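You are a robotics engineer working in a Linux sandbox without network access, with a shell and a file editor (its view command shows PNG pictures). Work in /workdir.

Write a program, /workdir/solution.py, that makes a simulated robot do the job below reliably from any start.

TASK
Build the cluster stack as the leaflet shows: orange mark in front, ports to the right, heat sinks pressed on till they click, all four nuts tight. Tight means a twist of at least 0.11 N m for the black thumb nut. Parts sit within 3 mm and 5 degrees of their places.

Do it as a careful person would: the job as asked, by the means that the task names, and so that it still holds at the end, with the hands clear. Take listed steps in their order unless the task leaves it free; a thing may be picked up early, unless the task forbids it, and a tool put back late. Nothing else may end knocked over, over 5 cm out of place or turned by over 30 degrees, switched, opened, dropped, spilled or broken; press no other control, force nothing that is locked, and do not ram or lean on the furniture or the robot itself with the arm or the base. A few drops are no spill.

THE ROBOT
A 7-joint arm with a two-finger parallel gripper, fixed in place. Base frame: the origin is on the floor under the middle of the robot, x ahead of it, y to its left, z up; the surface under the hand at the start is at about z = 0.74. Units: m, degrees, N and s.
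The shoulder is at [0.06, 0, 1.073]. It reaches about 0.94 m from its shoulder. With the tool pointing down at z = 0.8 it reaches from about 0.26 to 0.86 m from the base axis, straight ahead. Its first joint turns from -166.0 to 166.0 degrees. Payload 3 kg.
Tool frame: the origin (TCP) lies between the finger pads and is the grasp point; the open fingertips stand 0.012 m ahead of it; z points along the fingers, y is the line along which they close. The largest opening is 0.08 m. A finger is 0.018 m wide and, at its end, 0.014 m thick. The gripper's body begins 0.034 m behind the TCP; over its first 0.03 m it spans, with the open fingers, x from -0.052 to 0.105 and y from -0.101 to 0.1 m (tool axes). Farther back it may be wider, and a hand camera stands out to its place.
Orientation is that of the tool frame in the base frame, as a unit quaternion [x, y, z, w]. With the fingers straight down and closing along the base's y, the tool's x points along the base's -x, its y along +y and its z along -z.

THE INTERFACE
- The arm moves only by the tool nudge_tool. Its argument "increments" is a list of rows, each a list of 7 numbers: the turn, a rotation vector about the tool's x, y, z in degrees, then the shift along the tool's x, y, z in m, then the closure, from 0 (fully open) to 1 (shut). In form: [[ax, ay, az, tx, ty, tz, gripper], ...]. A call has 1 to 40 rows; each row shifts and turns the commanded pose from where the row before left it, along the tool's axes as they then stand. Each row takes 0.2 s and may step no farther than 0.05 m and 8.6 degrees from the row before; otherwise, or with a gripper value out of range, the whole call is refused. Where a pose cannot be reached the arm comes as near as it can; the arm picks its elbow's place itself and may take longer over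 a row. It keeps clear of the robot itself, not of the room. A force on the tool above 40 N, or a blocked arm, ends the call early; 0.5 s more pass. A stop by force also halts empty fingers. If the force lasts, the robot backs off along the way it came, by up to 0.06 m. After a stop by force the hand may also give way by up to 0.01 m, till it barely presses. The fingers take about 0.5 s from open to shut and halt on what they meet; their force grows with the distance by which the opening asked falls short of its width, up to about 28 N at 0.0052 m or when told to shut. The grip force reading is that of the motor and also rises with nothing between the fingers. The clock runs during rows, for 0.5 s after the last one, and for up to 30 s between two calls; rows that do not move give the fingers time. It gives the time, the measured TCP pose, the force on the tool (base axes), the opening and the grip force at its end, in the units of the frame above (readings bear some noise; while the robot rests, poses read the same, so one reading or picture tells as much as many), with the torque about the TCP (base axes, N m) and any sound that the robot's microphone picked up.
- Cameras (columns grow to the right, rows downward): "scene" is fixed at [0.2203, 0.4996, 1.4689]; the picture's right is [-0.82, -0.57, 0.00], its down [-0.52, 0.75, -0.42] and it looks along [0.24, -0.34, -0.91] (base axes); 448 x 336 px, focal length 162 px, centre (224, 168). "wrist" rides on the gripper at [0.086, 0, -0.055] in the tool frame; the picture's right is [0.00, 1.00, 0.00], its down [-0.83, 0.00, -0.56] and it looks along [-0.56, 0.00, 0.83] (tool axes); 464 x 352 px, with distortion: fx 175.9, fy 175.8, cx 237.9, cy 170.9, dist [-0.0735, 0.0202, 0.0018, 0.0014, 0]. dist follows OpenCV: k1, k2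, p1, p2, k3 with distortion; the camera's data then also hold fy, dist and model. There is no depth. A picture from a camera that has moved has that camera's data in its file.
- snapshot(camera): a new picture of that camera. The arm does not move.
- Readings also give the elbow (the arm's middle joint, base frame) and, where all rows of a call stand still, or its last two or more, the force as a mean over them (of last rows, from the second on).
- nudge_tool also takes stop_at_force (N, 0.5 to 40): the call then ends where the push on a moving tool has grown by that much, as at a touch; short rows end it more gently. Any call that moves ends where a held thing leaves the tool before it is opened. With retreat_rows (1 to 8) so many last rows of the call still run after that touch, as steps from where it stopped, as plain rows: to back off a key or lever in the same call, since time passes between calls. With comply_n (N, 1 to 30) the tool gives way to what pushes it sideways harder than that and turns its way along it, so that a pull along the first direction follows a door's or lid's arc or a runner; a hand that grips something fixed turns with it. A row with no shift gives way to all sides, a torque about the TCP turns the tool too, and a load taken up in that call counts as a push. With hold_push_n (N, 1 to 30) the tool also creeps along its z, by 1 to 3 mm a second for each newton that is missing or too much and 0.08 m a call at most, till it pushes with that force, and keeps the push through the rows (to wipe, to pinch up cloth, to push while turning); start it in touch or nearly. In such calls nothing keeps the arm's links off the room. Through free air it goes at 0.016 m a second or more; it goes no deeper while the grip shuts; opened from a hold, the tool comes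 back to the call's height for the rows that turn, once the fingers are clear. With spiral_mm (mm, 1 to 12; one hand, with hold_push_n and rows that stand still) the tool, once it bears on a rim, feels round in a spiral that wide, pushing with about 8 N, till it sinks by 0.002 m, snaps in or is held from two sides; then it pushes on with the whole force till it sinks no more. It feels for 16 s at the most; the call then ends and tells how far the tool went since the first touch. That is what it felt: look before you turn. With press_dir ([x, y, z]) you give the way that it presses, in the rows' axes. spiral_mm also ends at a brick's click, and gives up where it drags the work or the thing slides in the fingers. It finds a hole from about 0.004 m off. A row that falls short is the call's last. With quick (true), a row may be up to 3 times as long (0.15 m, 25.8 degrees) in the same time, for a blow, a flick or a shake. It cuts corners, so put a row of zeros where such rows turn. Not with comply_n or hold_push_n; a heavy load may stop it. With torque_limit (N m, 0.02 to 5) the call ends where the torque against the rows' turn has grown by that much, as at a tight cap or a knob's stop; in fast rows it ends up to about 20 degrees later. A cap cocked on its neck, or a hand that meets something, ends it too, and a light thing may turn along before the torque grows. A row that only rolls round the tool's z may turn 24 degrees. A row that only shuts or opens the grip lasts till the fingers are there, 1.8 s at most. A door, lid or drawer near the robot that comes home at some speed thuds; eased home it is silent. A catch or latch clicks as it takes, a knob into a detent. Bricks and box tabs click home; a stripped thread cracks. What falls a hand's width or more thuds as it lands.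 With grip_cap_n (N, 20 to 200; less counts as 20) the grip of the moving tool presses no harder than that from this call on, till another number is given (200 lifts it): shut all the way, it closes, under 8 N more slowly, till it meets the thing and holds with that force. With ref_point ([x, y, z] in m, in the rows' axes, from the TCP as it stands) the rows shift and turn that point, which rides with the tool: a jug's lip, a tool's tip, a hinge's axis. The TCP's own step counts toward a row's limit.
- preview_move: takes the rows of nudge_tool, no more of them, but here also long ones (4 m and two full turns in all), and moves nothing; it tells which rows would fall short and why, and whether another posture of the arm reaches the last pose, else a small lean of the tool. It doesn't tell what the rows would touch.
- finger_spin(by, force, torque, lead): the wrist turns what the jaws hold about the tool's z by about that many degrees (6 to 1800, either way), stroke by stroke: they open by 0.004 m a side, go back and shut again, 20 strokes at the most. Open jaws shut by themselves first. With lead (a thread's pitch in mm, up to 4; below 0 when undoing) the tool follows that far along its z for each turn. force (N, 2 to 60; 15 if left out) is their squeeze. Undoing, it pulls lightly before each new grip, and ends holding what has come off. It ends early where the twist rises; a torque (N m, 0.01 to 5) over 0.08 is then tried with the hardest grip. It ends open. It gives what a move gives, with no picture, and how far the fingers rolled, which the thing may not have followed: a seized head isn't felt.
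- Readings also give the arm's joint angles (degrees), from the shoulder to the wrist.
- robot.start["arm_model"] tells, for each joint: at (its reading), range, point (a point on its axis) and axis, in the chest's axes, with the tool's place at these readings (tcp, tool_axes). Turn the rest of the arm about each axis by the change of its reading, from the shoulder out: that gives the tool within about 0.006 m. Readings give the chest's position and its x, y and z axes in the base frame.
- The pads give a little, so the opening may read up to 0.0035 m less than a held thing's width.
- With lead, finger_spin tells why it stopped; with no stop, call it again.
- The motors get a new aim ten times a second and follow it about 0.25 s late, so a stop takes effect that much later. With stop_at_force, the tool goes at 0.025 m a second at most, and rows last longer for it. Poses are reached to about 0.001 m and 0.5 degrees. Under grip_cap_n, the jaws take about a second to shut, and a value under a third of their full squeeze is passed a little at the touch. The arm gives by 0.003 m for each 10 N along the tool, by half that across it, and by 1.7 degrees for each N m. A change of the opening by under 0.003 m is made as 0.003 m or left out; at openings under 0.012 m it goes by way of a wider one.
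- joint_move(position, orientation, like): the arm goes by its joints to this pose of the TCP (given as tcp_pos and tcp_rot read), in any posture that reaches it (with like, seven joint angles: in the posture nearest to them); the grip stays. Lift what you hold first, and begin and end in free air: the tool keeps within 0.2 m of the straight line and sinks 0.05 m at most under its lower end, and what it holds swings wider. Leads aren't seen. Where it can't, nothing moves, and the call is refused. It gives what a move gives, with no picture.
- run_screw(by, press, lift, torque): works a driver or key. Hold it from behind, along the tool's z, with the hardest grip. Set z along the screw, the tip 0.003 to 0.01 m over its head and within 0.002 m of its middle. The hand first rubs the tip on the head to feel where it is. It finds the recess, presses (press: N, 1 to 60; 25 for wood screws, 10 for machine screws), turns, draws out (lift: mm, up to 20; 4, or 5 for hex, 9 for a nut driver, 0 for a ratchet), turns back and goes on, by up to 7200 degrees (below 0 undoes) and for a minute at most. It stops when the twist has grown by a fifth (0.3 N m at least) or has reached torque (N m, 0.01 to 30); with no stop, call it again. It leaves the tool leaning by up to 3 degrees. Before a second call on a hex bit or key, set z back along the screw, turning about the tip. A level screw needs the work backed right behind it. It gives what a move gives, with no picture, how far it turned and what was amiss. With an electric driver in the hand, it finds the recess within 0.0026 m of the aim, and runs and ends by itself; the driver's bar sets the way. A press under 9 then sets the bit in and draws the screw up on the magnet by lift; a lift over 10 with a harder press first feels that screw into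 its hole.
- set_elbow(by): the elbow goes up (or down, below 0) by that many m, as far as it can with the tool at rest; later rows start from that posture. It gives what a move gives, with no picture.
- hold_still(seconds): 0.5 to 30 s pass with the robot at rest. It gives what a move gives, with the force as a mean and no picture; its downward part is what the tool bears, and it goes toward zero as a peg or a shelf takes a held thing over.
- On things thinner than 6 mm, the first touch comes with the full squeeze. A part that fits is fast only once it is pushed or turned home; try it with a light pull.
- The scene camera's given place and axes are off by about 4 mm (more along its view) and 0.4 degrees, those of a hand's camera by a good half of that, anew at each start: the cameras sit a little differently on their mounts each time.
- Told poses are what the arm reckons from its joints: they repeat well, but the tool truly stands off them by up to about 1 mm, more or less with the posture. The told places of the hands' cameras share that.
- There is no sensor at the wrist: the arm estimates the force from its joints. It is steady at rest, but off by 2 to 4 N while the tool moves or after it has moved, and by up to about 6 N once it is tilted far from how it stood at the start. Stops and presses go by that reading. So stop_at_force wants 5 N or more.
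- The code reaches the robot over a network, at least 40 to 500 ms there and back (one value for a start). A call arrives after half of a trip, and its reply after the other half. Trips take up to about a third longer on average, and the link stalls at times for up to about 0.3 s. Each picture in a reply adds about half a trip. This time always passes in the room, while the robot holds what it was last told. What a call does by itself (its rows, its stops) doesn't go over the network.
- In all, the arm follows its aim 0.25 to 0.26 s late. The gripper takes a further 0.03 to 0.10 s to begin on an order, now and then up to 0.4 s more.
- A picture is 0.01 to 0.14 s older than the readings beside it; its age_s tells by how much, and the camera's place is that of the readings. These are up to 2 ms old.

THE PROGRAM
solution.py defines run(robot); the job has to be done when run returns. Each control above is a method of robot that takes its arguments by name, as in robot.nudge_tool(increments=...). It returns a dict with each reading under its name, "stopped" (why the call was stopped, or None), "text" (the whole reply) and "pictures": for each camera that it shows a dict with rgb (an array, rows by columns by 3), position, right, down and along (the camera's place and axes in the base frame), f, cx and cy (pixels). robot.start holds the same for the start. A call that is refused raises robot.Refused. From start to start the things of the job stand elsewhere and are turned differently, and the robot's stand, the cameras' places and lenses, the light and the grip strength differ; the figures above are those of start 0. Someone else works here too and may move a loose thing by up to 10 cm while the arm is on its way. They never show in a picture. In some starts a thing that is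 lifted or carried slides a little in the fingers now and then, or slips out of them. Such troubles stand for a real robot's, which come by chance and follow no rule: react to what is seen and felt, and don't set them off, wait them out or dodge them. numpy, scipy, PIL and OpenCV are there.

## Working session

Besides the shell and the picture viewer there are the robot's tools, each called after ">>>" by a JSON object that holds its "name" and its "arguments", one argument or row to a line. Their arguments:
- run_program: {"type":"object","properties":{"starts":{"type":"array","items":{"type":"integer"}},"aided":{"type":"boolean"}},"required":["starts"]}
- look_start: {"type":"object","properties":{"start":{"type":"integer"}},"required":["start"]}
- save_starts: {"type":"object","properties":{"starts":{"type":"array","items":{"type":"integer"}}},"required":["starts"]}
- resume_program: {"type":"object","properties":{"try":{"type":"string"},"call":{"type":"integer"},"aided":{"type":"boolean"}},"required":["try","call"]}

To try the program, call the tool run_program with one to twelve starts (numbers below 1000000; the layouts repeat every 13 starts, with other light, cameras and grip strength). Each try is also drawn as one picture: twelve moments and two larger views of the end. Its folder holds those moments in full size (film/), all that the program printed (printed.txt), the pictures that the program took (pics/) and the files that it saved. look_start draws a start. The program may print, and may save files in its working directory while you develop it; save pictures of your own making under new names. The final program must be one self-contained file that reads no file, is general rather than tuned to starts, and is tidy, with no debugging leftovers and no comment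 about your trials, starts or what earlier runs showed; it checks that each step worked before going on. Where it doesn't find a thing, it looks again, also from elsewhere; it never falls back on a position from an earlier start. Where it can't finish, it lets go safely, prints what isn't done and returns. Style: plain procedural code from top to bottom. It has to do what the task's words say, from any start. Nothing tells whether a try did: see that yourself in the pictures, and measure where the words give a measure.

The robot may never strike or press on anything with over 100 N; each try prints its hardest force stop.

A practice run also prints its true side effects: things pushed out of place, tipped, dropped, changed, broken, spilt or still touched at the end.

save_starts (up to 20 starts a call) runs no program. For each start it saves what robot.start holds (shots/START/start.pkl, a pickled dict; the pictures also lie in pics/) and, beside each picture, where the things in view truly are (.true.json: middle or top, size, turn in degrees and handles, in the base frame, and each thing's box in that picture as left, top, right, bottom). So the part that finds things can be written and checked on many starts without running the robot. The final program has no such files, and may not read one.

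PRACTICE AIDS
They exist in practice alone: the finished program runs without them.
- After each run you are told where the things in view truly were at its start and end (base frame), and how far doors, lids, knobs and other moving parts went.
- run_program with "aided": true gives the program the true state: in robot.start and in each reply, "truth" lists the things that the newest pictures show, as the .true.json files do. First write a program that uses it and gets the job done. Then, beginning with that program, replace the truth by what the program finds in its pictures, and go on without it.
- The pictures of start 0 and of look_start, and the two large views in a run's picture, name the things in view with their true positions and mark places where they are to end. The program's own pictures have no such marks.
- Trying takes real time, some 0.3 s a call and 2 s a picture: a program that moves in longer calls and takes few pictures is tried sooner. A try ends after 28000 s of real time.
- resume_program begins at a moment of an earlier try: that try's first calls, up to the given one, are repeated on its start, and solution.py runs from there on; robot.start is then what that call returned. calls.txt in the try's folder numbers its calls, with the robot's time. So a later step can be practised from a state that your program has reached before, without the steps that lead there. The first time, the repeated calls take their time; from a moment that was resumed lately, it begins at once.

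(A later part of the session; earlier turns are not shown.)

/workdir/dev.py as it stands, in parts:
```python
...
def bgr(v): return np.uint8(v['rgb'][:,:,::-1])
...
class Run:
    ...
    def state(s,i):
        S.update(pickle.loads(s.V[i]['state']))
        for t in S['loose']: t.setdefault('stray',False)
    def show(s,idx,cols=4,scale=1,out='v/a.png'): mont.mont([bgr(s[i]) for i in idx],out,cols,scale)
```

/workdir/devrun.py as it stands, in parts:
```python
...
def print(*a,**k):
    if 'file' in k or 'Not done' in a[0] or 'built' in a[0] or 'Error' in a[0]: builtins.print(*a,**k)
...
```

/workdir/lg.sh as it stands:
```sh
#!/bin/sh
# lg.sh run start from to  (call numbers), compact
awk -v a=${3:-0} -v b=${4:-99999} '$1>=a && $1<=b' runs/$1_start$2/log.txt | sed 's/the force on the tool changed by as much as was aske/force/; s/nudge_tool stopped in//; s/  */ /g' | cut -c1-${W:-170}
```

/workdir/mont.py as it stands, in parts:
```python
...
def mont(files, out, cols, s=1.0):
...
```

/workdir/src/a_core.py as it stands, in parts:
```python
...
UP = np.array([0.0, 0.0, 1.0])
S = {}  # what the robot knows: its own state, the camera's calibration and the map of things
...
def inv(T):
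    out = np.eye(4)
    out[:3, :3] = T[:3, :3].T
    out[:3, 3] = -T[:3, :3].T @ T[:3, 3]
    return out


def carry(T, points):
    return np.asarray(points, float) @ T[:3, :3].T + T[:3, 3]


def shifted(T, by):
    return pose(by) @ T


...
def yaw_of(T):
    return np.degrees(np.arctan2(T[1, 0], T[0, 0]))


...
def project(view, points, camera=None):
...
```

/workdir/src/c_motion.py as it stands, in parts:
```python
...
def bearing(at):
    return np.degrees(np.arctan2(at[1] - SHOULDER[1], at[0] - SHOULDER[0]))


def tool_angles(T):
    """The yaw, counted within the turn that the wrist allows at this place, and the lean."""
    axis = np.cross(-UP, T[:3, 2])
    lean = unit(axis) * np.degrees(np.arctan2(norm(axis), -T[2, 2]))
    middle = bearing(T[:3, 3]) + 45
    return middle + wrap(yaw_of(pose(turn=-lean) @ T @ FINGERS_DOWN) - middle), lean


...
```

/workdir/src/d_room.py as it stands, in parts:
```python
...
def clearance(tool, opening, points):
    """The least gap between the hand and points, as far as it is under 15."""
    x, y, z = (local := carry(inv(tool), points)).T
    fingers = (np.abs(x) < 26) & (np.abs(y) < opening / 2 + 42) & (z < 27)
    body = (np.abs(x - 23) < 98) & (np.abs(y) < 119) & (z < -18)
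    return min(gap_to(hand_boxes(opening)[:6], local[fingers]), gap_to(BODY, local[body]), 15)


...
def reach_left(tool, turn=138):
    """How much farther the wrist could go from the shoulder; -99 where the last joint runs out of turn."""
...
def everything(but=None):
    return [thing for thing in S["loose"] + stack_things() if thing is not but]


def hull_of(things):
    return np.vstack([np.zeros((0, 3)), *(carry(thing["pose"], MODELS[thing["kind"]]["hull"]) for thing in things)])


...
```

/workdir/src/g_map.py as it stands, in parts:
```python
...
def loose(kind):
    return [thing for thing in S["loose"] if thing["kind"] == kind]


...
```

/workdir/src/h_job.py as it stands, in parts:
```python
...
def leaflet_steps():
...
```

View /workdir/v/a.png

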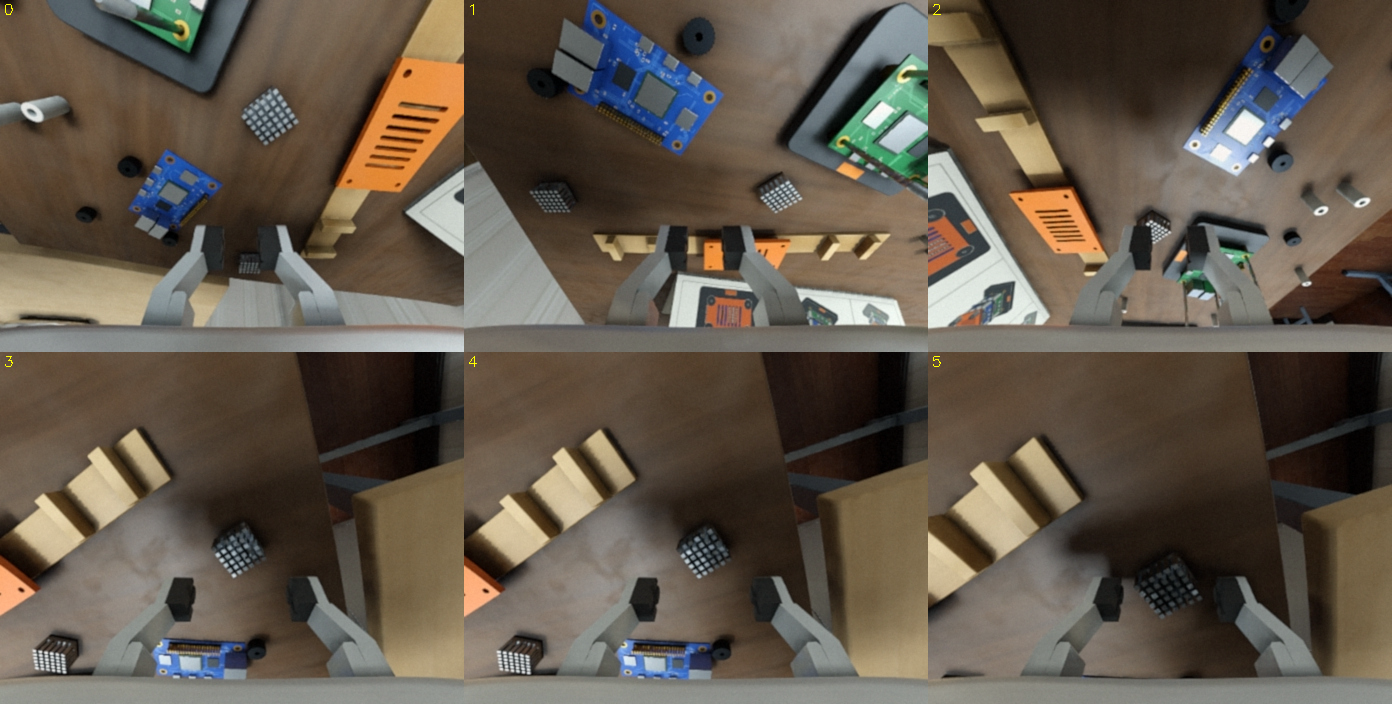

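```bash
cd /workdir && W=170 sh lg.sh 028 43 380 418 | grep -v fit_stack; cat > q.py <<'E'
from dev import *
r=Run(28,43); r.state(166)
for t in S['loose']: print(t['kind'],t['pose'][:3,3],yaw_of(t['pose']),t['score'])
print(S['base']['pose'][:3,3],yaw_of(S['base']['pose']))
r.show([152,155,156,163,164,165],3,1)
E
python3 q.py
```

```text
 382 734 locate -> blue [921.3 -99.6 760.1] y64.6 t15.8 s1.93
 383 734 preview every row is in reach
 383 734 plan_grasp -> grasp w58 slant20 lean21 lead7.0 r13 k0 gap14.8 reach3 c13.6
 393 750 grip v156 moved 0.82 sup 0.78 [-34.4 2.4 10. ] lean 19.3
 393 750 put_aside v157 
 394 752 INJECT blue 1/13 at [ 905.6 -132.1 801. ] from stack 338
 396 755 MISHAP it slipped out of the fingers v157
 396 755 recover v157 
 398 758 install v157 blue [ 0. 0. 45.6] real 617
 404 770 fit_seated -> v159 blue None 0.41
 404 770 find_astray v160 STRAY blue [921.3 -99.3 790.2] y65.3 t15.2 s2.00 |true d[ 0.1 0.1 -0.3] t16 y65.0
 410 784 detect_strays -> v160-162 STRAY blue [926. -84.3 756.1] y102.8 t13.3 s1.97 |true d[-0.7 1.4 -0.2] t13 y103.0
 410 784 find_astray -> STRAY blue [926. -84.3 756.1] y102.8 t13.3 s1.97 |true d[-0.7 1.4 -0.2] t13 y103.0
 410 784 MISHAP it is not on its seat v163
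 410 784 recover v163 
 411 787 install v163 blue [ 0. 0. 45.6] real 636
 417 798 locate -> blue [925.9 -84.3 755.8] y102.8 t13.2 s1.91
 417 798 plan_grasp -> None
 417 798 drag v166 blue [925.9 -84.3 755.8] y102.8 t13.2 s1.91
 417 798 MISHAP the hand can't get at it v166
 417 798 recover v166 
 418 803 install v166 blue [ 0. 0. 45.6] real 649
leaflet [1004.72  -11.5   740.  ] -94.52896157909302 0.8277024434757007
cover [907.49  12.51 756.28] 98.58335702615128 1.9555177887687547
rest [907.02  15.87 740.  ] 97.97705440087469 0.4971752889438758
sink [ 820.41 -171.94  740.  ] 53.1797967950376 1.505127797000481
nut [709.28  -8.87 740.  ] 0.0 1.6553423275730181
nut [ 621.71 -198.97  740.  ] 0.0 1.7333228329522217
spacer [953.66 -86.03 740.  ] 0.0 1.2250392361743292
spacer [783.08 -52.86 740.  ] 0.0 1.841996396618387
spacer [798.32  78.23 740.  ] 0.0 1.7855141388724634
spacer [789.11 159.96 740.  ] 0.0 1.7101681298183107
spacer [747.74 254.75 740.  ] 0.0 1.9283769052283126
blue [925.92 -84.33 755.83] 102.83560797341866 1.91336924772067
[663.24 103.39 740.14] -100.53089226220165
```

View /workdir/v/a.png

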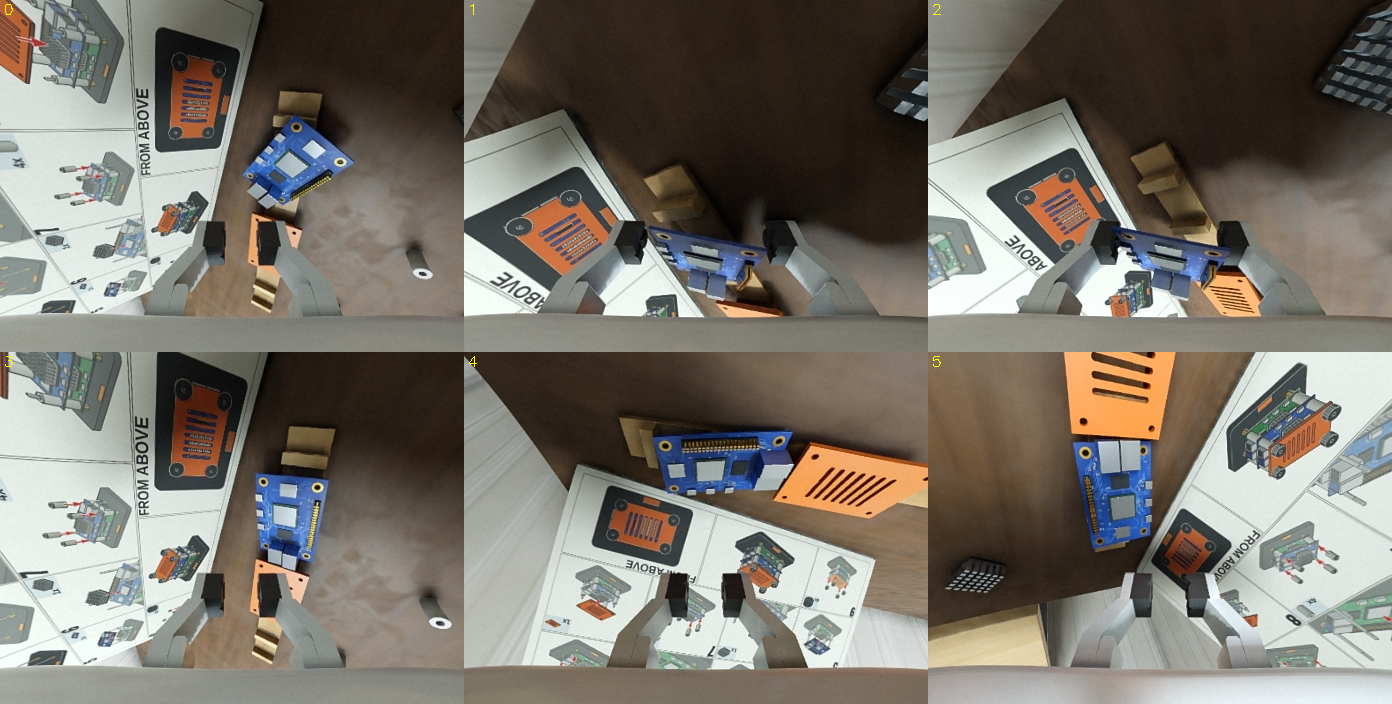

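```bash
cd /workdir && W=150 sh lg.sh 028 44 76 330 | grep -vE "fit_stack|preview|recover|install v" | cut -c1-150 | head -70; cat > q.py <<'E'
from dev import *
r=Run(28,44)
r.show([39,43,46,47,53,70,73,76,80],3,1)
E
python3 q.py
```

```text
 76 142 INJECT green 7/11 at [726.6 253.2 853.2] from stack 66
 78 144 MISHAP it slipped out of the fingers v36
 87 157 fit_seated -> v38 green None 0.59
 87 157 find_astray v39 STRAY green [682.6 250.9 836.6] y37.7 t2.7 s2.00 |true d[ -4.9 -22.6 -91.9] t161 y60.0
 93 167 detect_strays -> v39-41 STRAY green [677.4 223.3 761.1] y60.1 t161.8 s0.90 |true d[ 0.1 2.1 -0.2] t161 y60.0 ; STRAY green [677.6 223.5 761.7]
 93 167 find_astray -> STRAY green [677.4 223.3 761.1] y60.1 t161.8 s0.90 |true d[ 0.1 2.1 -0.2] t161 y60.0
 93 167 MISHAP it is not on its seat v42
 100 182 detect_strays -> v42-44 STRAY green [677.2 223.6 760.5] y59.8 t163.2 s0.84 |true d[0.3 2. 0.4] t161 y60.0 ; STRAY green [677.1 223.6 760.5] y
 100 182 locate -> STRAY green [677.2 223.6 760.5] y59.8 t163.2 s0.84 |true d[0.3 2. 0.4] t161 y60.0
 101 182 plan_grasp -> grasp w58 slant164 lean32 lead7.0 r-13 k0 gap1.2 reach157 c54.4
 109 204 MISHAP the fingers did not close on it v48
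 117 218 detect_strays -> v48-50 STRAY green [654.1 231.1 758.3] y73.6 t160.4 s0.74 |true d[0.4 1.1 0.5] t159 y75.0 ; STRAY green [654. 231.2 758.5] y
 117 218 locate -> STRAY green [654.1 231.1 758.3] y73.6 t160.4 s0.74 |true d[0.4 1.1 0.5] t159 y75.0
 119 218 plan_grasp -> grasp w58 slant168 lean31 lead7.0 r-7 k0 gap3.5 reach183 c52.2
 127 239 MISHAP the fingers did not close on it v54
 135 253 detect_strays -> v54-56 STRAY green [625.6 242.3 760.1] y57.6 t157.3 s0.77 |true d[ 1.8 1.9 -0.5] t160 y56.0 ; STRAY green [625.9 242.5 759.8
 135 253 locate -> STRAY green [625.6 242.3 760.1] y57.6 t157.3 s0.77 |true d[ 1.8 1.9 -0.5] t160 y56.0
 136 253 plan_grasp -> grasp w58 slant170 lean33 lead10.0 r0 k0 gap1.3 reach235 c50.1
 144 279 MISHAP the fingers did not close on it v60
 152 295 detect_strays -> v60-62 STRAY green [627.7 242.4 758.1] y58.4 t20.4 s0.86 |true d[ 3.8 6.1 -13.9] t160 y57.0 ; STRAY green [627.7 242.4 757.4
 152 295 locate -> STRAY green [627.7 242.4 758.1] y58.4 t20.4 s0.86 |true d[ 3.8 6.1 -13.9] t160 y57.0
 156 295 plan_grasp -> grasp w21 slant5 lean34 lead11.0 r-13 k0 gap3.0 reach234 c6.7
 164 313 MISHAP the fingers did not close on it v66
 172 326 detect_strays -> v66-68 STRAY green [628.6 242.6 756.9] y56.7 t18.3 s0.84 |true d[ 2.6 5.7 -12.7] t160 y57.0 ; STRAY green [627.6 242.7 757.5
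 172 326 locate -> STRAY green [628.6 242.6 756.9] y56.7 t18.3 s0.84 |true d[ 2.6 5.7 -12.7] t160 y57.0
 172 326 plan_grasp -> None
 172 326 drag v69 STRAY green [628.6 242.6 756.9] y56.7 t18.3 s0.84 |true d[ 2.6 5.7 -12.7] t160 y57.0
 173 326 plan_drag -> [-11.4 -42.5 0. ] [623.2 236.1 769. ] lean 30
 179 344 ! row 22: the force on the tool changed by as much as was ask F [-1.5, -0.7, 4.8] w 0.0 at [623.3 236. 771.3] q7 -50.3 Tz 0.05 -0.05
 181 351 ! row 4: force F [-0.2, 1.2, 6.0] w 0.0 at [620.7 226.1 769.5] q7 -50.7 Tz -0.13 -0.07
 183 354 ! row 4: force F [0.0, 0.3, 4.4] w 0.0 at [617.3 214.3 768.6] q7 -51.0 Tz -0.09 -0.05
 185 357 ! row 3: force F [-0.9, 0.3, 6.6] w 0.0 at [613.6 202.5 767.4] q7 -51.4 Tz -0.09 -0.05
 194 375 detect_strays -> v71-73 STRAY green [616.5 198.9 750.5] y56.6 t169.2 s0.67 |true d[0.6 1.8 0.7] t168 y57.0 ; STRAY green [616.4 198.9 750.9] 
 194 375 locate -> STRAY green [616.5 198.9 750.5] y56.6 t169.2 s0.67 |true d[0.6 1.8 0.7] t168 y57.0
 195 375 plan_grasp -> grasp w58 slant160 lean31 lead7.0 r0 k0 gap1.4 reach238 c47.6
 203 392 ! row 13: the force on the tool changed by as much as was ask F [-1.7, -0.1, 0.9] w 0.0668 at [633.4 223.3 767. ] q7 -81.4 Tz -0.02 -0.12
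 204 396 ! row 2: force F [0.1, 0.2, 1.3] w 0.0668 at [633.2 223.1 766.9] q7 -81.3 Tz -0.12 -0.05
 204 397 MISHAP something is in the way of the fingers v77
 211 411 detect_strays -> v77-79 STRAY green [616.2 199.1 751.4] y56.9 t168.5 s0.65 |true d[ 0.9 1.5 -0.2] t168 y57.0 ; STRAY green [616.1 199.1 751.5
 211 411 locate -> STRAY green [616.2 199.1 751.4] y56.9 t168.5 s0.65 |true d[ 0.9 1.5 -0.2] t168 y57.0
 212 411 plan_grasp -> grasp w58 slant160 lean31 lead7.0 r0 k0 gap2.6 reach239 c47.7
 216 426 ! row 12: the force on the tool changed by as much as was ask F [-0.6, -1.2, 4.8] w 0.0668 at [632.9 223.6 767.3] q7 -74.1 Tz -0.03 0.01
 220 433 grip v82 moved 0.00 sup 0.00 [33.5 0. -1.8] lean 160.0
 220 433 put_aside v83 
 223 439 grip v83 moved 0.00 sup 0.00 [33.5 0. -1.8] lean 160.0
 233 458 locate -> green [745. 45.1 740.3] y100.7 t0.2 s1.89
 233 458 plan_grasp -> grasp w21 slant0 lean0 lead7.5 r0 k0 gap15.0 reach113 c0.0
 245 474 grip v91 moved 0.53 sup 0.97 [ -0.2 -37.4 18.2] lean 0.3
 247 478 grip v92 moved 4.36 sup 0.96 [ -0.2 -37.3 22.2] lean 0.4
 266 510 grip v101 moved 3.18 sup 0.95 [ -0.4 -37.2 24.7] lean 1.3
 266 510 MISHAP it lies badly in the hand v102
 268 514 put_aside v102 
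 279 536 locate -> green [737.7 95.1 740. ] y119.9 t0.2 s1.84
 279 536 plan_grasp -> grasp w21 slant0 lean0 lead7.5 r0 k0 gap13.4 reach124 c0.0
 289 551 grip v109 moved 0.46 sup 0.97 [ -0.3 -37.4 17.5] lean 0.3
 289 551 put_aside v110 
 301 574 locate -> green [410.6 368.3 740. ] y160.3 t0.3 s1.69
 301 574 plan_grasp -> grasp w21 slant0 lean0 lead7.5 r0 k0 gap15.0 reach296 c0.0
 313 590 grip v118 moved 0.64 sup 0.95 [ 0. -37.3 18.4] lean 0.3
 313 590 put_aside v119 
 324 611 locate -> green [559.1 548.9 739.9] y160.4 t0.2 s1.76
 324 611 plan_grasp -> grasp w21 slant0 lean0 lead7.5 r0 k0 gap6.5 reach68 c0.0
```

View /workdir/v/a.png

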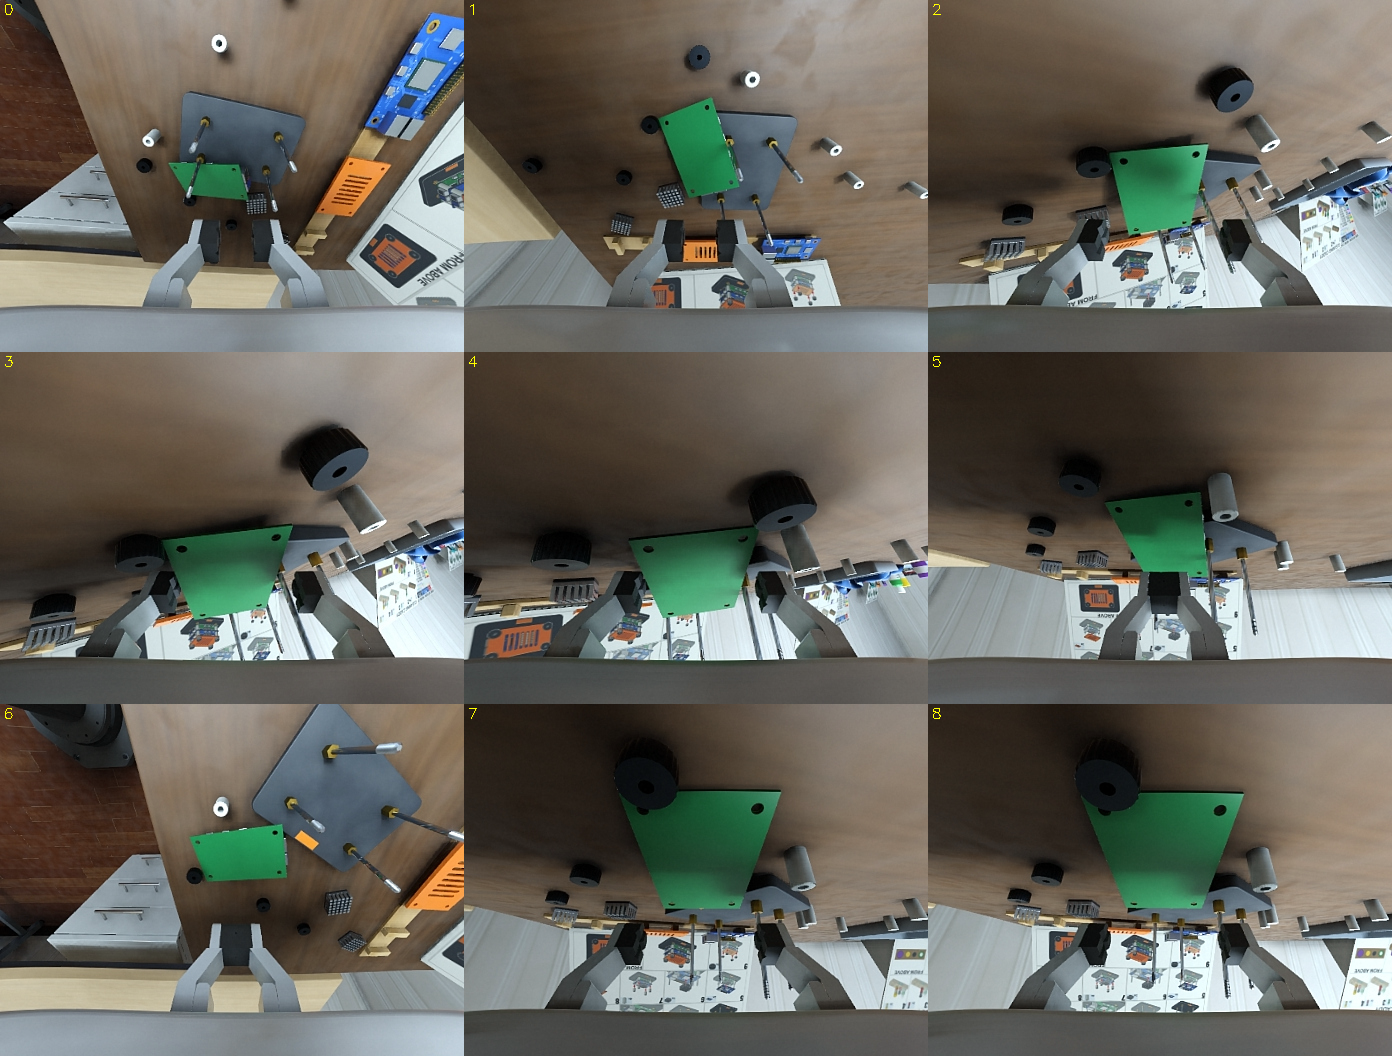

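```bash
cd /workdir && W=170 sh lg.sh 028 44 236 268 | cut -c1-170 | head -40; cat > q.py <<'E'
from dev import *
r=Run(28,44); r.state(109)
for t in S['loose']: print(t['kind'],t['pose'][:3,3],yaw_of(t['pose']),t['score'])
B=S['base']['pose'];print(B[:3,3],yaw_of(B))
g=S['held']['grip']; seat=leaflet_steps()[0][1]
for rise in (0,2,4):
    tool=shifted(B@seat@inv(g),rise*UP); print(tool[:3,3],reach_left(tool),tool_angles(tool),bearing(tool[:3,3]),clearance(tool,27,hull_of(everything())))
print([(t['name'],t['centre'],t['yaw']) for t in r.V[92]['truth'] if 'base' in t['name']])
r.show([91,92,93,96,100,101],3,1)
E
python3 q.py
```

```text
 245 474 grip v91 moved 0.53 sup 0.97 [ -0.2 -37.4 18.2] lean 0.3
 247 478 grip v92 moved 4.36 sup 0.96 [ -0.2 -37.3 22.2] lean 0.4
 247 478 fit_stack -> v92 n1 [0.6 0.3 0. ] y-0.9 t0.0 0.35
 253 488 fit_stack -> v95 n3 [ 1.3 -0.7 -0. ] y2.0 t0.0 0.22
 260 500 fit_stack -> v98 n3 [-1. 0.2 -0. ] y1.6 t0.0 0.92
 266 510 fit_stack -> v101 n3 [-0.2 -0.1 -0. ] y0.0 t0.0 0.94
 266 510 grip v101 moved 3.18 sup 0.95 [ -0.4 -37.2 24.7] lean 1.3
 266 510 MISHAP it lies badly in the hand v102
 266 510 recover v102 
 268 514 put_aside v102 
leaflet [849.68 424.76 740.  ] -42.87284894090293 0.8319510872750406
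tray [387.44 636.94 740.  ] 45.69532077464657 0.8065419675253034
blue [724.09 453.46 756.46] -49.80767711642547 1.8853322956131282
cover [807.47 354.13 756.27] 130.14272863243778 1.9495976001270692
rest [811.86 352.05 740.  ] 130.57477491664966 0.5365087521161417
sink [841.36 213.42 740.  ] 17.851023956973375 1.5165934220423514
sink [754.39 240.16 740.  ] 56.10809300083243 1.8542986421837635
nut [768.56 179.39 740.  ] 0.0 1.8064904110536464
nut [688.98 169.69 740.  ] 0.0 1.7446721977121125
nut [827.13  81.17 740.  ] 0.0 1.7936448179607538
spacer [569.46 225.01 740.  ] 0.0 1.9052854910287969
spacer [574.08 363.13 740.  ] 0.0 1.696968107399695
spacer [535.57 483.85 740.  ] 0.0 1.8469763519607518
spacer [473.08 404.19 740.  ] 0.0 1.7972822823509715
spacer [586.13 397.58 740.  ] 0.0 1.7919328120072198
spacer [458.5 326.1 740. ] 0.0 1.785613127482101
spacer [346.81 423.33 740.  ] 0.0 1.7548998615095668
spacer [467.97 516.17 740.  ] 0.0 1.63203435305949
[641.85 298.33 739.93] 11.919946638447186
[678.52 306.16 779.57] -99.0 (np.float64(-78.08005336155284), array([-0., -0.,  0.])) 26.33469961363633 1.6369928393372675
[678.52 306.16 781.57] -99.0 (np.float64(-78.08005336155284), array([-0., -0.,  0.])) 26.33469961363633 1.9158302326025307
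[678.52 306.16 783.57] -99.0 (np.float64(-78.08005336155284), array([-0., -0.,  0.])) 26.33469961363633 1.9158302326025307
[('cluster base', [0.642, 0.299, 0.781], 12.0)]
```

View /workdir/v/a.png

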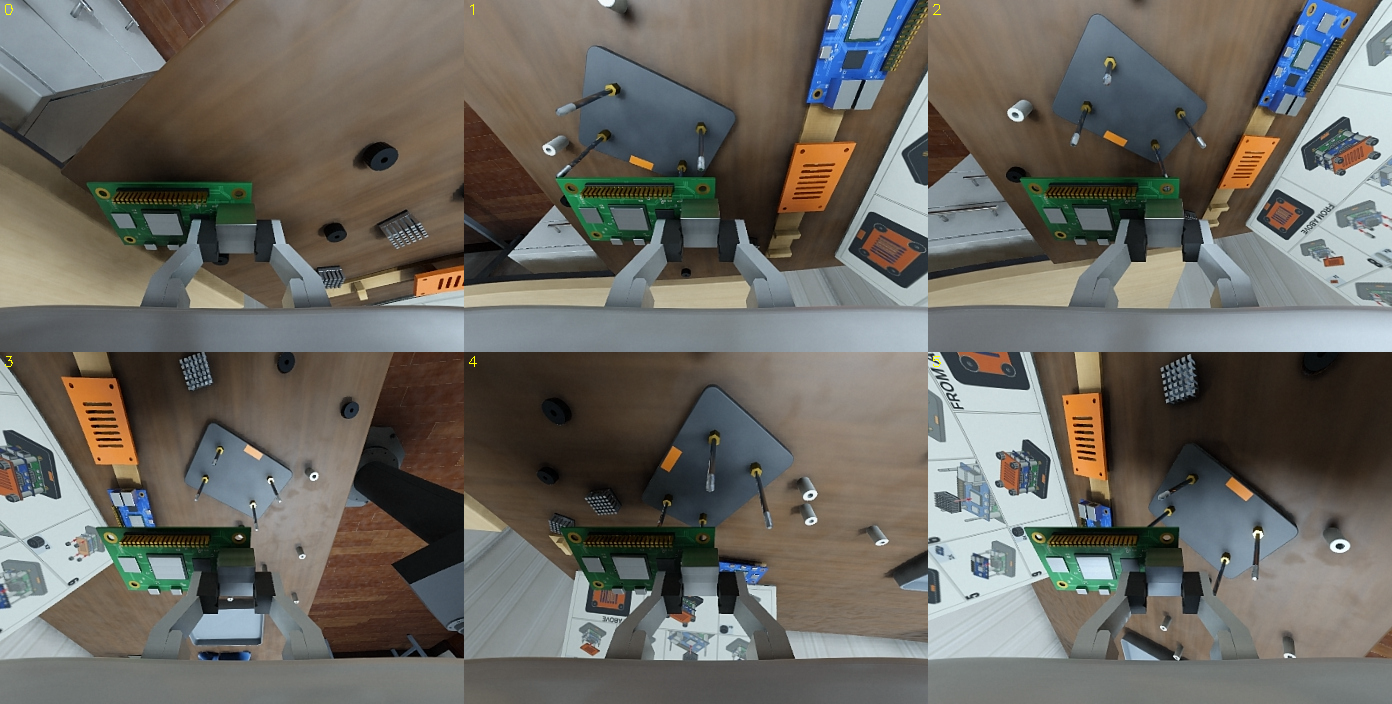

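```bash
cd /workdir && W=190 sh lg.sh 028 47 746 1120 | grep -vE "fit_stack|preview|recover|install v|finger_spin|spin ->" | cut -c1-190 | head -64
```

```text
 746 1522 INJECT cover 1/2 at [494.9 300.6 838. ] from stack 1
 748 1526 MISHAP it slipped out of the fingers v292
 756 1541 fit_seated -> v294 cover [ 0.8 -0.5 -0.2] y-0.2 t0.1 0.90
 762 1554 locate -> nut [555.5 134.6 739.8] y0.0 t0.0 s1.48
 762 1554 plan_grasp -> grasp w18 slant0 lean0 lead8.0 r0 k0 gap6.4 reach277 c0.0
 776 1576 grip v303 moved 0.48 sup 0.96 [ 0.1 -0.1 14.9] lean 0.6
 782 1584 line_up -> v307
 783 1584 ! row 8: force F [2.0, 0.1, -1.4] w 0.0167 at [538.2 298. 832.3] q7 -21.6 Tz 0.05 0.01
 792 1620 fit_seated -> v309 nut [-0.7 -0.3 2.9] y0.0 t0.0 0.77
 798 1634 locate -> nut [582.8 102. 739.8] y0.0 t0.0 s1.56
 798 1634 plan_grasp -> grasp w18 slant0 lean0 lead8.0 r0 k0 gap15.0 reach259 c0.0
 808 1651 grip v316 moved 0.30 sup 0.96 [ 0.4 -0.1 14.9] lean 0.3
 814 1660 line_up -> v320
 815 1660 ! row 9: force F [-1.6, -2.5, -1.2] w 0.0166 at [449. 303.7 831.9] q7 -21.3 Tz -0.02 0.11
 824 1697 fit_seated -> v322 nut [-0. -0.1 3.2] y0.0 t0.0 0.70
 833 1715 detect_strays -> v323-325 
 833 1715 MISHAP it is not to be seen where it was v326
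 842 1739 locate -> nut [653.4 208.9 739.8] y0.0 t0.0 s1.57
 842 1739 plan_grasp -> grasp w18 slant0 lean0 lead8.0 r0 k0 gap15.0 reach165 c0.0
 852 1756 grip v332 moved 0.15 sup 0.92 [-0.1 -0. 15.5] lean 0.4
 856 1763 line_up -> v335
 857 1763 ! row 8: force F [-1.7, -2.5, -1.7] w 0.0169 at [472.9 339.8 832.5] q7 -28.9 Tz -0.06 0.02
 866 1799 fit_seated -> v337 nut [ 0. -0.1 3.4] y0.0 t0.0 0.87
 872 1813 detect_strays -> v338-340 STRAY nut [529.1 251.6 767.4] y89.2 t90.0 s0.95 |true d[ 8.8 40.9 54.6] t0 y92.0 ; STRAY nut [550.6 280.8 765.7] y-25.8 t85.8 s0.87 |true d[-16.1 13. 55.9
 872 1813 locate -> STRAY nut [529.1 251.6 767.4] y89.2 t90.0 s0.95 |true d[ 8.8 40.9 54.6] t0 y92.0
 875 1813 plan_grasp -> grasp w18 slant55 lean35 lead8.0 r0 k33 gap6.1 reach234 c11.9
 881 1830 MISHAP the fingers did not close on it v343
 889 1847 detect_strays -> v343-345 STRAY nut [532.6 253.7 764. ] y20.5 t81.6 s1.06 |true d[ 5.7 45.2 57.2] t0 y96.0 ; STRAY nut [547.9 289.5 758.4] y55.4 t0.0 s0.87 |true d[-7.9 14.5 58.1] 
 889 1847 locate -> STRAY nut [532.6 253.7 764. ] y20.5 t81.6 s1.06 |true d[ 5.7 45.2 57.2] t0 y96.0
 892 1847 plan_grasp -> grasp w18 slant65 lean33 lead10.5 r0 k33 gap4.4 reach265 c15.0
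 898 1870 MISHAP the fingers did not close on it v348
 906 1887 detect_strays -> v348-350 STRAY nut [532. 253.8 763.3] y61.0 t90.0 s1.06 |true d[ 5.3 45.3 58.7] t0 y96.0 ; STRAY nut [548.4 291.2 759. ] y32.6 t0.0 s0.98 |true d[-8.4 12.8 57.5] t
 906 1887 locate -> STRAY nut [532. 253.8 763.3] y61.0 t90.0 s1.06 |true d[ 5.3 45.3 58.7] t0 y96.0
 908 1887 plan_grasp -> grasp w18 slant55 lean35 lead10.5 r0 k33 gap2.3 reach282 c13.1
 916 1914 MISHAP the fingers did not close on it v354
 924 1930 detect_strays -> v354-356 STRAY nut [546.7 264.5 767.4] y120.0 t63.8 s0.95 |true d[-0.8 41.1 52.2] t0 y96.0
 924 1930 locate -> STRAY nut [546.7 264.5 767.4] y120.0 t63.8 s0.95 |true d[-0.8 41.1 52.2] t0 y96.0
 928 1930 plan_grasp -> grasp w18 slant80 lean38 lead8.0 r0 k-33 gap5.3 reach216 c20.0
 940 1977 MISHAP the fingers did not close on it v362
 948 1993 locate -> nut [657.6 131.4 740. ] y0.0 t0.0 s1.80
 948 1993 plan_grasp -> grasp w18 slant0 lean0 lead8.0 r0 k0 gap15.0 reach181 c0.0
 958 2010 grip v368 moved 0.29 sup 0.96 [ 0. -0. 14.7] lean 0.6
 961 2016 INJECT nut odd at [624.7 166.8 860. ] from stack 187
 962 2016 ! nudge_tool None thud F [0.6, -2.5, -0.5] w 0.0275 at [625.4 166.5 861.2] q7 -21.1 Tz -0.21 -0.26
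 963 2020 MISHAP it slipped out of the fingers v369
 971 2038 fit_seated -> v371 nut None 0.62
 971 2038 find_astray v372 STRAY nut [618.3 159.6 850.4] y-4.9 t42.7 s2.00 |true d[ 36. -31.2 -78.5] t0 y-78.0
 977 2051 detect_strays -> v372-374 STRAY nut [572.2 114.1 738. ] y8.3 t0.0 s1.52 |true d[-1.2 -0.1 1.5] t180 y-18.0
 977 2051 find_astray -> STRAY nut [572.2 114.1 738. ] y8.3 t0.0 s1.52 |true d[-1.2 -0.1 1.5] t180 y-18.0
 977 2051 MISHAP it is not on its seat v375
 984 2070 detect_strays -> v375-377 STRAY nut [571.9 114.7 738.2] y59.1 t0.0 s1.35 |true d[-0.9 -0.7 1.3] t180 y-18.0
 984 2070 locate -> STRAY nut [571.9 114.7 738.2] y59.1 t0.0 s1.35 |true d[-0.9 -0.7 1.3] t180 y-18.0
 984 2070 plan_grasp -> grasp w18 slant0 lean0 lead8.0 r0 k0 gap15.0 reach266 c0.0
 998 2095 grip v383 moved 7.72 sup 0.78 [-0.1 0.3 20.2] lean 11.6
 998 2095 put_aside v384 
1000 2098 grip v384 moved 7.46 sup 0.86 [ 2.9 0.4 19.3] lean 6.7
1009 2120 locate -> nut [629.4 128.1 738.8] y60.7 t0.0 s2.00
1009 2120 plan_grasp -> grasp w18 slant0 lean0 lead8.0 r0 k0 gap15.0 reach209 c0.0
1019 2137 grip v391 moved 9.85 sup 0.83 [ 3.6 -0. 13. ] lean 23.0
1019 2137 put_aside v392 
1030 2162 detect_strays -> v393-395 STRAY nut [536.9 258.5 770.3] y57.8 t90.0 s1.06 |true d[ 5.2 47.9 51.7] t0 y101.0 ; STRAY nut [503.9 257.9 784.1] y58.6 t90.0 s0.95 |true d[38.2 48.4 37.9
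1030 2162 locate -> STRAY nut [536.9 258.5 770.3] y57.8 t90.0 s1.06 |true d[ 5.2 47.9 51.7] t0 y101.0
1031 2162 plan_grasp -> grasp w18 slant55 lean35 lead8.0 r0 k33 gap4.6 reach282 c11.9
1039 2184 MISHAP the fingers did not close on it v399
```

```bash
cd /workdir && cat > q.py <<'E'
from dev import *
r=Run(28,47)
ims=[]
def crop(v,at,h=60,s=3):
    c=project(v,np.array(at,float)); return cv2.resize(cv2.getRectSubPix(bgr(v),(2*h,2*h),(float(c[0]),float(c[1]))),None,fx=s,fy=s,interpolation=cv2.INTER_CUBIC)
r.state(383)
g=lambda im:np.uint8(255*(im/255.)**.6)
for i in (375,376,381,382): ims.append(g(crop(r[i],(571,114,745),40,4)))
for i in (383,384,391,368): v=r[i]; ims.append(g(crop(v,carry(v['tool'],(0,0,8)),40,4)))
for i in (338,339,340,324): ims.append(g(crop(r[i],(532,253,755),80,2)))
mont.mont(ims,'v/a.png',4,1)
for i in (322,324,339):
    r.state(i); print([(t['pose'][:2,3],t['score']) for t in loose('nut')]); print([t['centre'] for t in r.V[i]['truth'] if 'nut' in t['name']])
E
python3 q.py
```

```text
[(array([657.2 , 131.88]), np.float64(1.8068637774480196)), (array([652.51, 209.02]), np.float64(1.799174623480973)), (array([377.82,   6.34]), np.float64(1.3083820161164752))]
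[[0.538, 0.298, 0.822], [0.653, 0.209, 0.745], [0.657, 0.131, 0.745], [0.449, 0.302, 0.822]]
[(array([657.2 , 131.88]), np.float64(1.8068637774480196)), (array([652.51, 209.02]), np.float64(1.799174623480973)), (array([377.82,   6.34]), np.float64(1.3083820161164752))]
[[0.653, 0.209, 0.745], [0.657, 0.131, 0.745]]
[(array([658.46, 131.63]), np.float64(1.8041528960603972)), (array([564.29, 278.4 ]), np.float64(1.247699478948813))]
[[0.538, 0.298, 0.822], [0.472, 0.34, 0.822], [0.657, 0.131, 0.745]]
```

View /workdir/v/a.png

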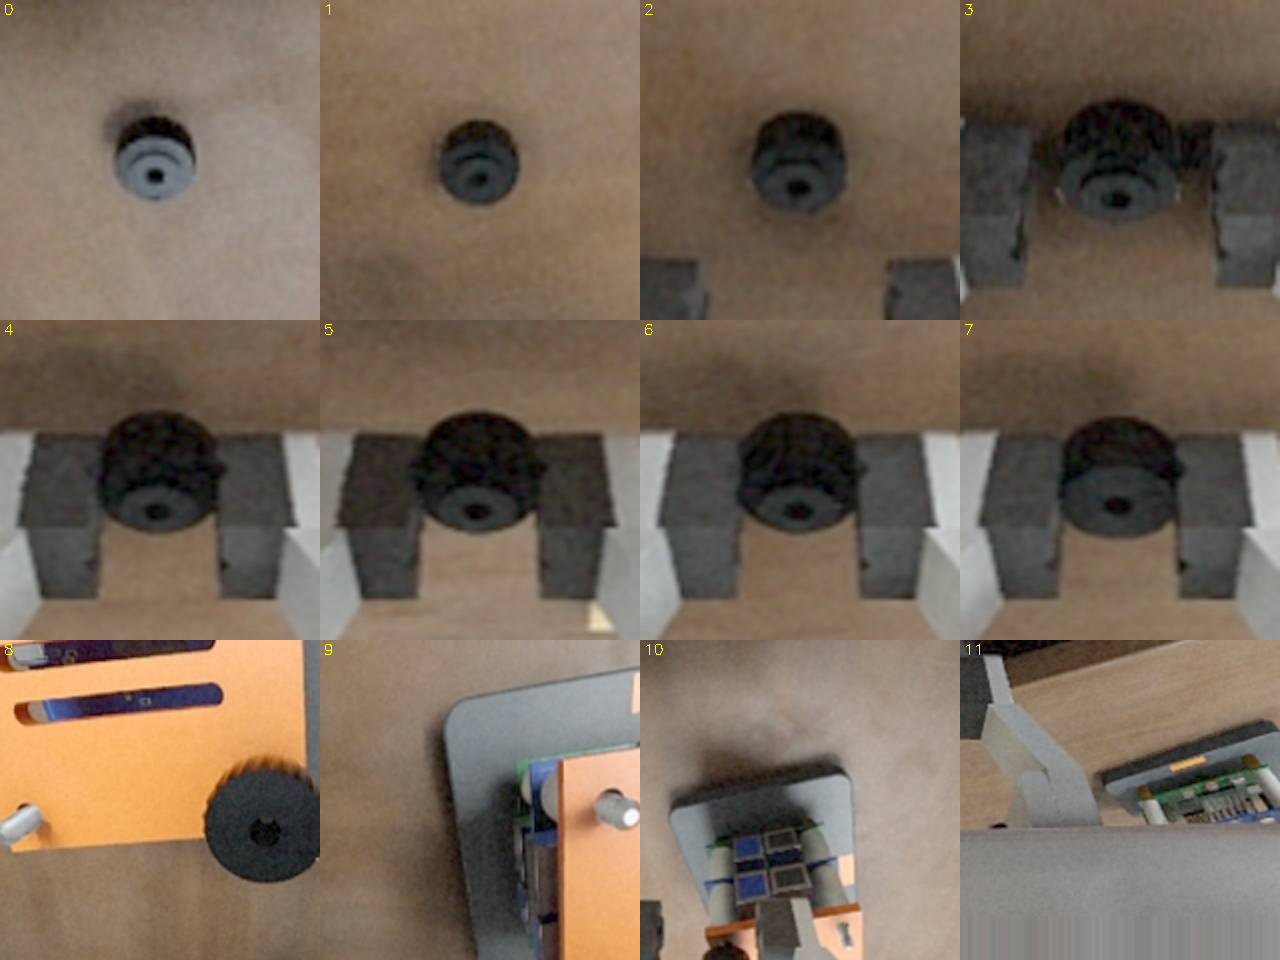

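```bash
cd /workdir && W=175 sh lg.sh 028 48 830 1010 | grep -vE "fit_stack|preview|recover|install v|finger_spin|spin ->" | cut -c1-175 | head -40; echo; W=175 sh lg.sh 028 46 750 845 | grep -vE "fit_stack|preview|recover|install v" | cut -c1-200 | head -20; cat > q.py <<'E'
from dev import *
r=Run(28,48)
for i in (327,338,341,384,392,500):
    r.state(i); print(i,[(t['pose'][:3,3],round(t['score'],2)) for t in loose('nut')]); print('  ',[(t['centre'],t['tilt']) for t in r.V[i]['truth'] if 'nut' in t['name']])
r=Run(28,46)
for i in (294,296,297,298,329,340,350,355):
    r.state(i); print(i,[(t['pose'][:3,3],round(t['score'],2)) for t in loose('nut')]); print('  ',[(t['centre'],t['tilt']) for t in r.V[i]['truth'] if 'nut' in t['name']])
E
python3 q.py
```

```text
 831 1317 grip v324 moved 0.28 sup 1.00 [-0.2 0. 15.6] lean 0.7
 832 1320 INJECT nut 10/12 at [434.3 556.8 853.7] from stack 44
 834 1322 MISHAP it slipped out of the fingers v325
 842 1336 fit_seated -> v327 nut [0.5 0. 3.9] y0.0 t0.0 0.86
 848 1347 locate -> nut [464.9 314.7 739.4] y0.0 t0.0 s1.40
 848 1347 plan_grasp -> grasp w18 slant0 lean0 lead8.0 r0 k0 gap15.0 reach278 c0.0
 858 1359 grip v334 moved 0.25 sup 1.00 [ 0.1 0. 14.7] lean 0.6
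 861 1363 INJECT nut odd at [466.3 362.1 860. ] from stack 153
 862 1363 ! nudge_tool None thud F [-2.7, 0.3, -1.1] w 0.0276 at [466.3 361.6 860.3] q7 -52.9 Tz -0.1 -0.03
 863 1366 MISHAP it slipped out of the fingers v335
 871 1381 fit_seated -> v337 nut None 0.40
 871 1381 find_astray v338 STRAY nut [469.5 368.1 847.5] y0.1 t29.3 s2.00 |true d[ -3.3 -51.7 -76.3] t0 y-27.0
 877 1391 detect_strays -> v338-340 STRAY nut [506.9 438.5 737.4] y80.1 t0.0 s1.55 |true d[ 0.1 -0.5 2.1] t180 y-42.0 ; STRAY nut [451.7 463.4 780.4] y36.0 t90.0 s0.98 |true d
 877 1391 find_astray -> STRAY nut [506.9 438.5 737.4] y80.1 t0.0 s1.55 |true d[ 0.1 -0.5 2.1] t180 y-42.0
 877 1391 MISHAP it is not on its seat v341
 884 1407 detect_strays -> v341-343 STRAY nut [507.1 438.2 737.8] y54.0 t0.0 s1.23 |true d[-0.1 -0.2 1.7] t180 y-42.0 ; STRAY nut [482.8 467.8 753.9] y139.4 t81.0 s0.76 |true 
 884 1407 locate -> STRAY nut [507.1 438.2 737.8] y54.0 t0.0 s1.23 |true d[-0.1 -0.2 1.7] t180 y-42.0
 884 1407 plan_grasp -> grasp w18 slant0 lean0 lead8.0 r0 k0 gap9.9 reach167 c0.0
 894 1425 grip v347 moved 3.82 sup 0.88 [-0. -0. 15.] lean 12.8
 894 1425 put_aside v348 
 905 1446 detect_strays -> v349-351 STRAY nut [539.2 339.9 737.5] y67.0 t0.0 s1.26 |true d[-0.2 -1.9 29. ] t167 y-95.0
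 905 1446 locate -> STRAY nut [539.2 339.9 737.5] y67.0 t0.0 s1.26 |true d[-0.2 -1.9 29. ] t167 y-95.0
 905 1446 plan_grasp -> grasp w18 slant0 lean0 lead8.0 r0 k0 gap15.0 reach205 c0.0
 915 1463 grip v355 moved 9.89 sup 0.86 [ 2.9 0. 12.8] lean 23.1
 915 1463 put_aside v356 
 926 1483 detect_strays -> v357-359 STRAY nut [601.8 405.1 738. ] y137.0 t0.0 s1.21 |true d[ 0.2 -0.1 30.5] t166 y-103.0
 926 1483 locate -> STRAY nut [601.8 405.1 738. ] y137.0 t0.0 s1.21 |true d[ 0.2 -0.1 30.5] t166 y-103.0
 926 1483 plan_grasp -> grasp w18 slant0 lean0 lead8.0 r0 k0 gap15.0 reach118 c0.0
 936 1501 grip v363 moved 4.14 sup 0.85 [-3.3 0. 14.3] lean 9.6
 936 1501 put_aside v364 
 947 1520 locate -> nut [581.2 278.9 739.4] y0.0 t0.0 s1.34
 947 1520 plan_grasp -> grasp w18 slant0 lean0 lead8.0 r0 k0 gap15.0 reach202 c0.0
 957 1533 grip v371 moved 0.45 sup 1.00 [-0.4 0. 14.5] lean 0.7
 969 1542 line_up -> v378
 970 1542 ! row 8: force F [-0.8, -0.9, 3.0] w 0.0168 at [474.2 538.3 831.3] q7 -23.3 Tz 0.06 0.14
 979 1574 fit_seated -> v380 nut [-1.2 -1.7 1. ] y0.0 t0.0 0.90
 979 1574 find_astray v381 STRAY nut [474.2 538.8 816.8] y26.4 t0.3 s2.00 |true d[-0.3 -0.8 -0.3] t0 y138.0
 985 1583 detect_strays -> v381-383 STRAY nut [453.6 466.1 767.6] y-25.8 t90.0 s0.97 |true d[-16.6 3.3 54.4] t0 y139.0
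 985 1583 find_astray -> STRAY nut [453.6 466.1 767.6] y-25.8 t90.0 s0.97 |true d[-16.6 3.3 54.4] t0 y139.0
 985 1583 MISHAP it is not on its seat v384

 752 1518 INJECT nut 1/2 at [457.7 284.5 843.5] from stack 46
 754 1521 MISHAP it slipped out of the fingers v295
 762 1538 fit_seated -> v297 nut [ 0.2 -0.8 3.3] y0.0 t0.0 0.81
 769 1552 locate -> nut [566.9 309.7 740.1] y0.0 t0.0 s1.51
 769 1552 plan_grasp -> grasp w18 slant0 lean0 lead8.0 r0 k0 gap15.0 reach199 c0.0
 779 1569 grip v304 moved 0.72 sup 1.00 [ 0.2 0.2 15.3] lean 0.6
 785 1576 line_up -> v308
 786 1576 ! row 8: force F [0.9, -0.9, -0.1] w 0.0166 at [424.6 255. 832.6] q7 -25.8 Tz 0.0 -0.03
 787 1580 ! finger_spin None F [-0.5, -1.5, -2.7] w 0.0278 at [424.2 254.1 832.6] 180.0 q7 -33.0 Tz -0.03 -0.05
 795 1613 fit_seated -> v310 nut [-0.1 -0.6 2.7] y0.0 t0.0 0.71
 802 1628 locate -> nut [604. 135.3 740. ] y0.0 t0.0 s1.50
 802 1628 plan_grasp -> grasp w18 slant0 lean0 lead8.0 r0 k0 gap15.0 reach232 c0.0
 810 1642 grip v316 moved 0.50 sup 0.92 [ 0.2 0.2 14.5] lean 0.5
 818 1652 line_up -> v321
 819 1652 ! row 9: force F [0.2, -2.2, -1.1] w 0.0169 at [404.7 342. 831.6] q7 -19.6 Tz -0.02 -0.08
 820 1656 ! finger_spin None F [0.6, -0.1, -0.8] w 0.0281 at [404.7 341.8 831.3] 180.0 q7 -30.3 Tz -0.08 -0.04
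 828 1689 fit_seated -> v323 nut [-1.1 -2.2 -0.2] y0.0 t0.0 0.91
 828 1689 find_astray v324 STRAY nut [404.5 342. 817.1] y31.8 t0.2 s2.00 |true d[ 0.5 0. -0.6] t0 y140.0
 834 1701 detect_strays -> v324-326 
 840 1717 detect_strays -> v324-329 
327 [(array([464.98, 314.6 , 740.  ]), np.float64(1.44)), (array([581.01, 279.62, 740.  ]), np.float64(1.62))]
   [([0.434, 0.556, 0.823], 0), ([0.442, 0.467, 0.822], 0), ([0.465, 0.314, 0.745], 0), ([0.581, 0.278, 0.745], 0)]
338 [(array([580.38, 279.45, 740.  ]), np.float64(1.63))]
   [([0.442, 0.467, 0.822], 0), ([0.507, 0.438, 0.745], 180)]
341 [(array([580.38, 279.45, 740.  ]), np.float64(1.63)), (array([506.89, 438.54, 737.45]), np.float64(1.55))]
   [([0.442, 0.467, 0.822], 0), ([0.507, 0.438, 0.745], 180)]
384 [(array([453.63, 466.1 , 767.6 ]), np.float64(0.97))]
   [([0.434, 0.557, 0.823], 0), ([0.442, 0.467, 0.822], 0), ([0.474, 0.538, 0.822], 0)]
392 [(array([455.55, 460.02, 759.14]), np.float64(0.88))]
   []
500 [(array([600.3 , 358.84, 737.6 ]), np.float64(1.27))]
   []
294 [(array([604.46, 135.15, 740.  ]), np.float64(1.7)), (array([566.85, 310.21, 740.  ]), np.float64(1.72))]
   [([0.567, 0.31, 0.745], 0), ([0.372, 0.313, 0.822], 0), ([0.604, 0.135, 0.745], 0), ([0.456, 0.285, 0.84], 1)]
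296 [(array([604.46, 135.15, 740.  ]), np.float64(1.7)), (array([566.85, 310.21, 740.  ]), np.float64(1.72))]
   [([0.567, 0.31, 0.745], 0), ([0.372, 0.313, 0.822], 0), ([0.604, 0.135, 0.745], 0), ([0.457, 0.285, 0.823], 0)]
297 [(array([604.46, 135.15, 740.  ]), np.float64(1.7)), (array([566.85, 310.21, 740.  ]), np.float64(1.72))]
   [([0.567, 0.31, 0.745], 0), ([0.372, 0.313, 0.822], 0), ([0.457, 0.285, 0.823], 0)]
298 [(array([604.46, 135.15, 740.  ]), np.float64(1.7)), (array([566.85, 310.21, 740.  ]), np.float64(1.72))]
   [([0.567, 0.31, 0.745], 0), ([0.604, 0.135, 0.745], 0)]
329 []
   [([0.424, 0.255, 0.822], 0), ([0.372, 0.312, 0.822], 0), ([0.405, 0.342, 0.822], 0), ([0.457, 0.284, 0.823], 0)]
340 []
   []
350 []
   [([0.372, 0.312, 0.822], 0), ([0.405, 0.342, 0.822], 0)]
355 []
   [([0.405, 0.342, 0.822], 0), ([0.457, 0.284, 0.823], 0)]
```

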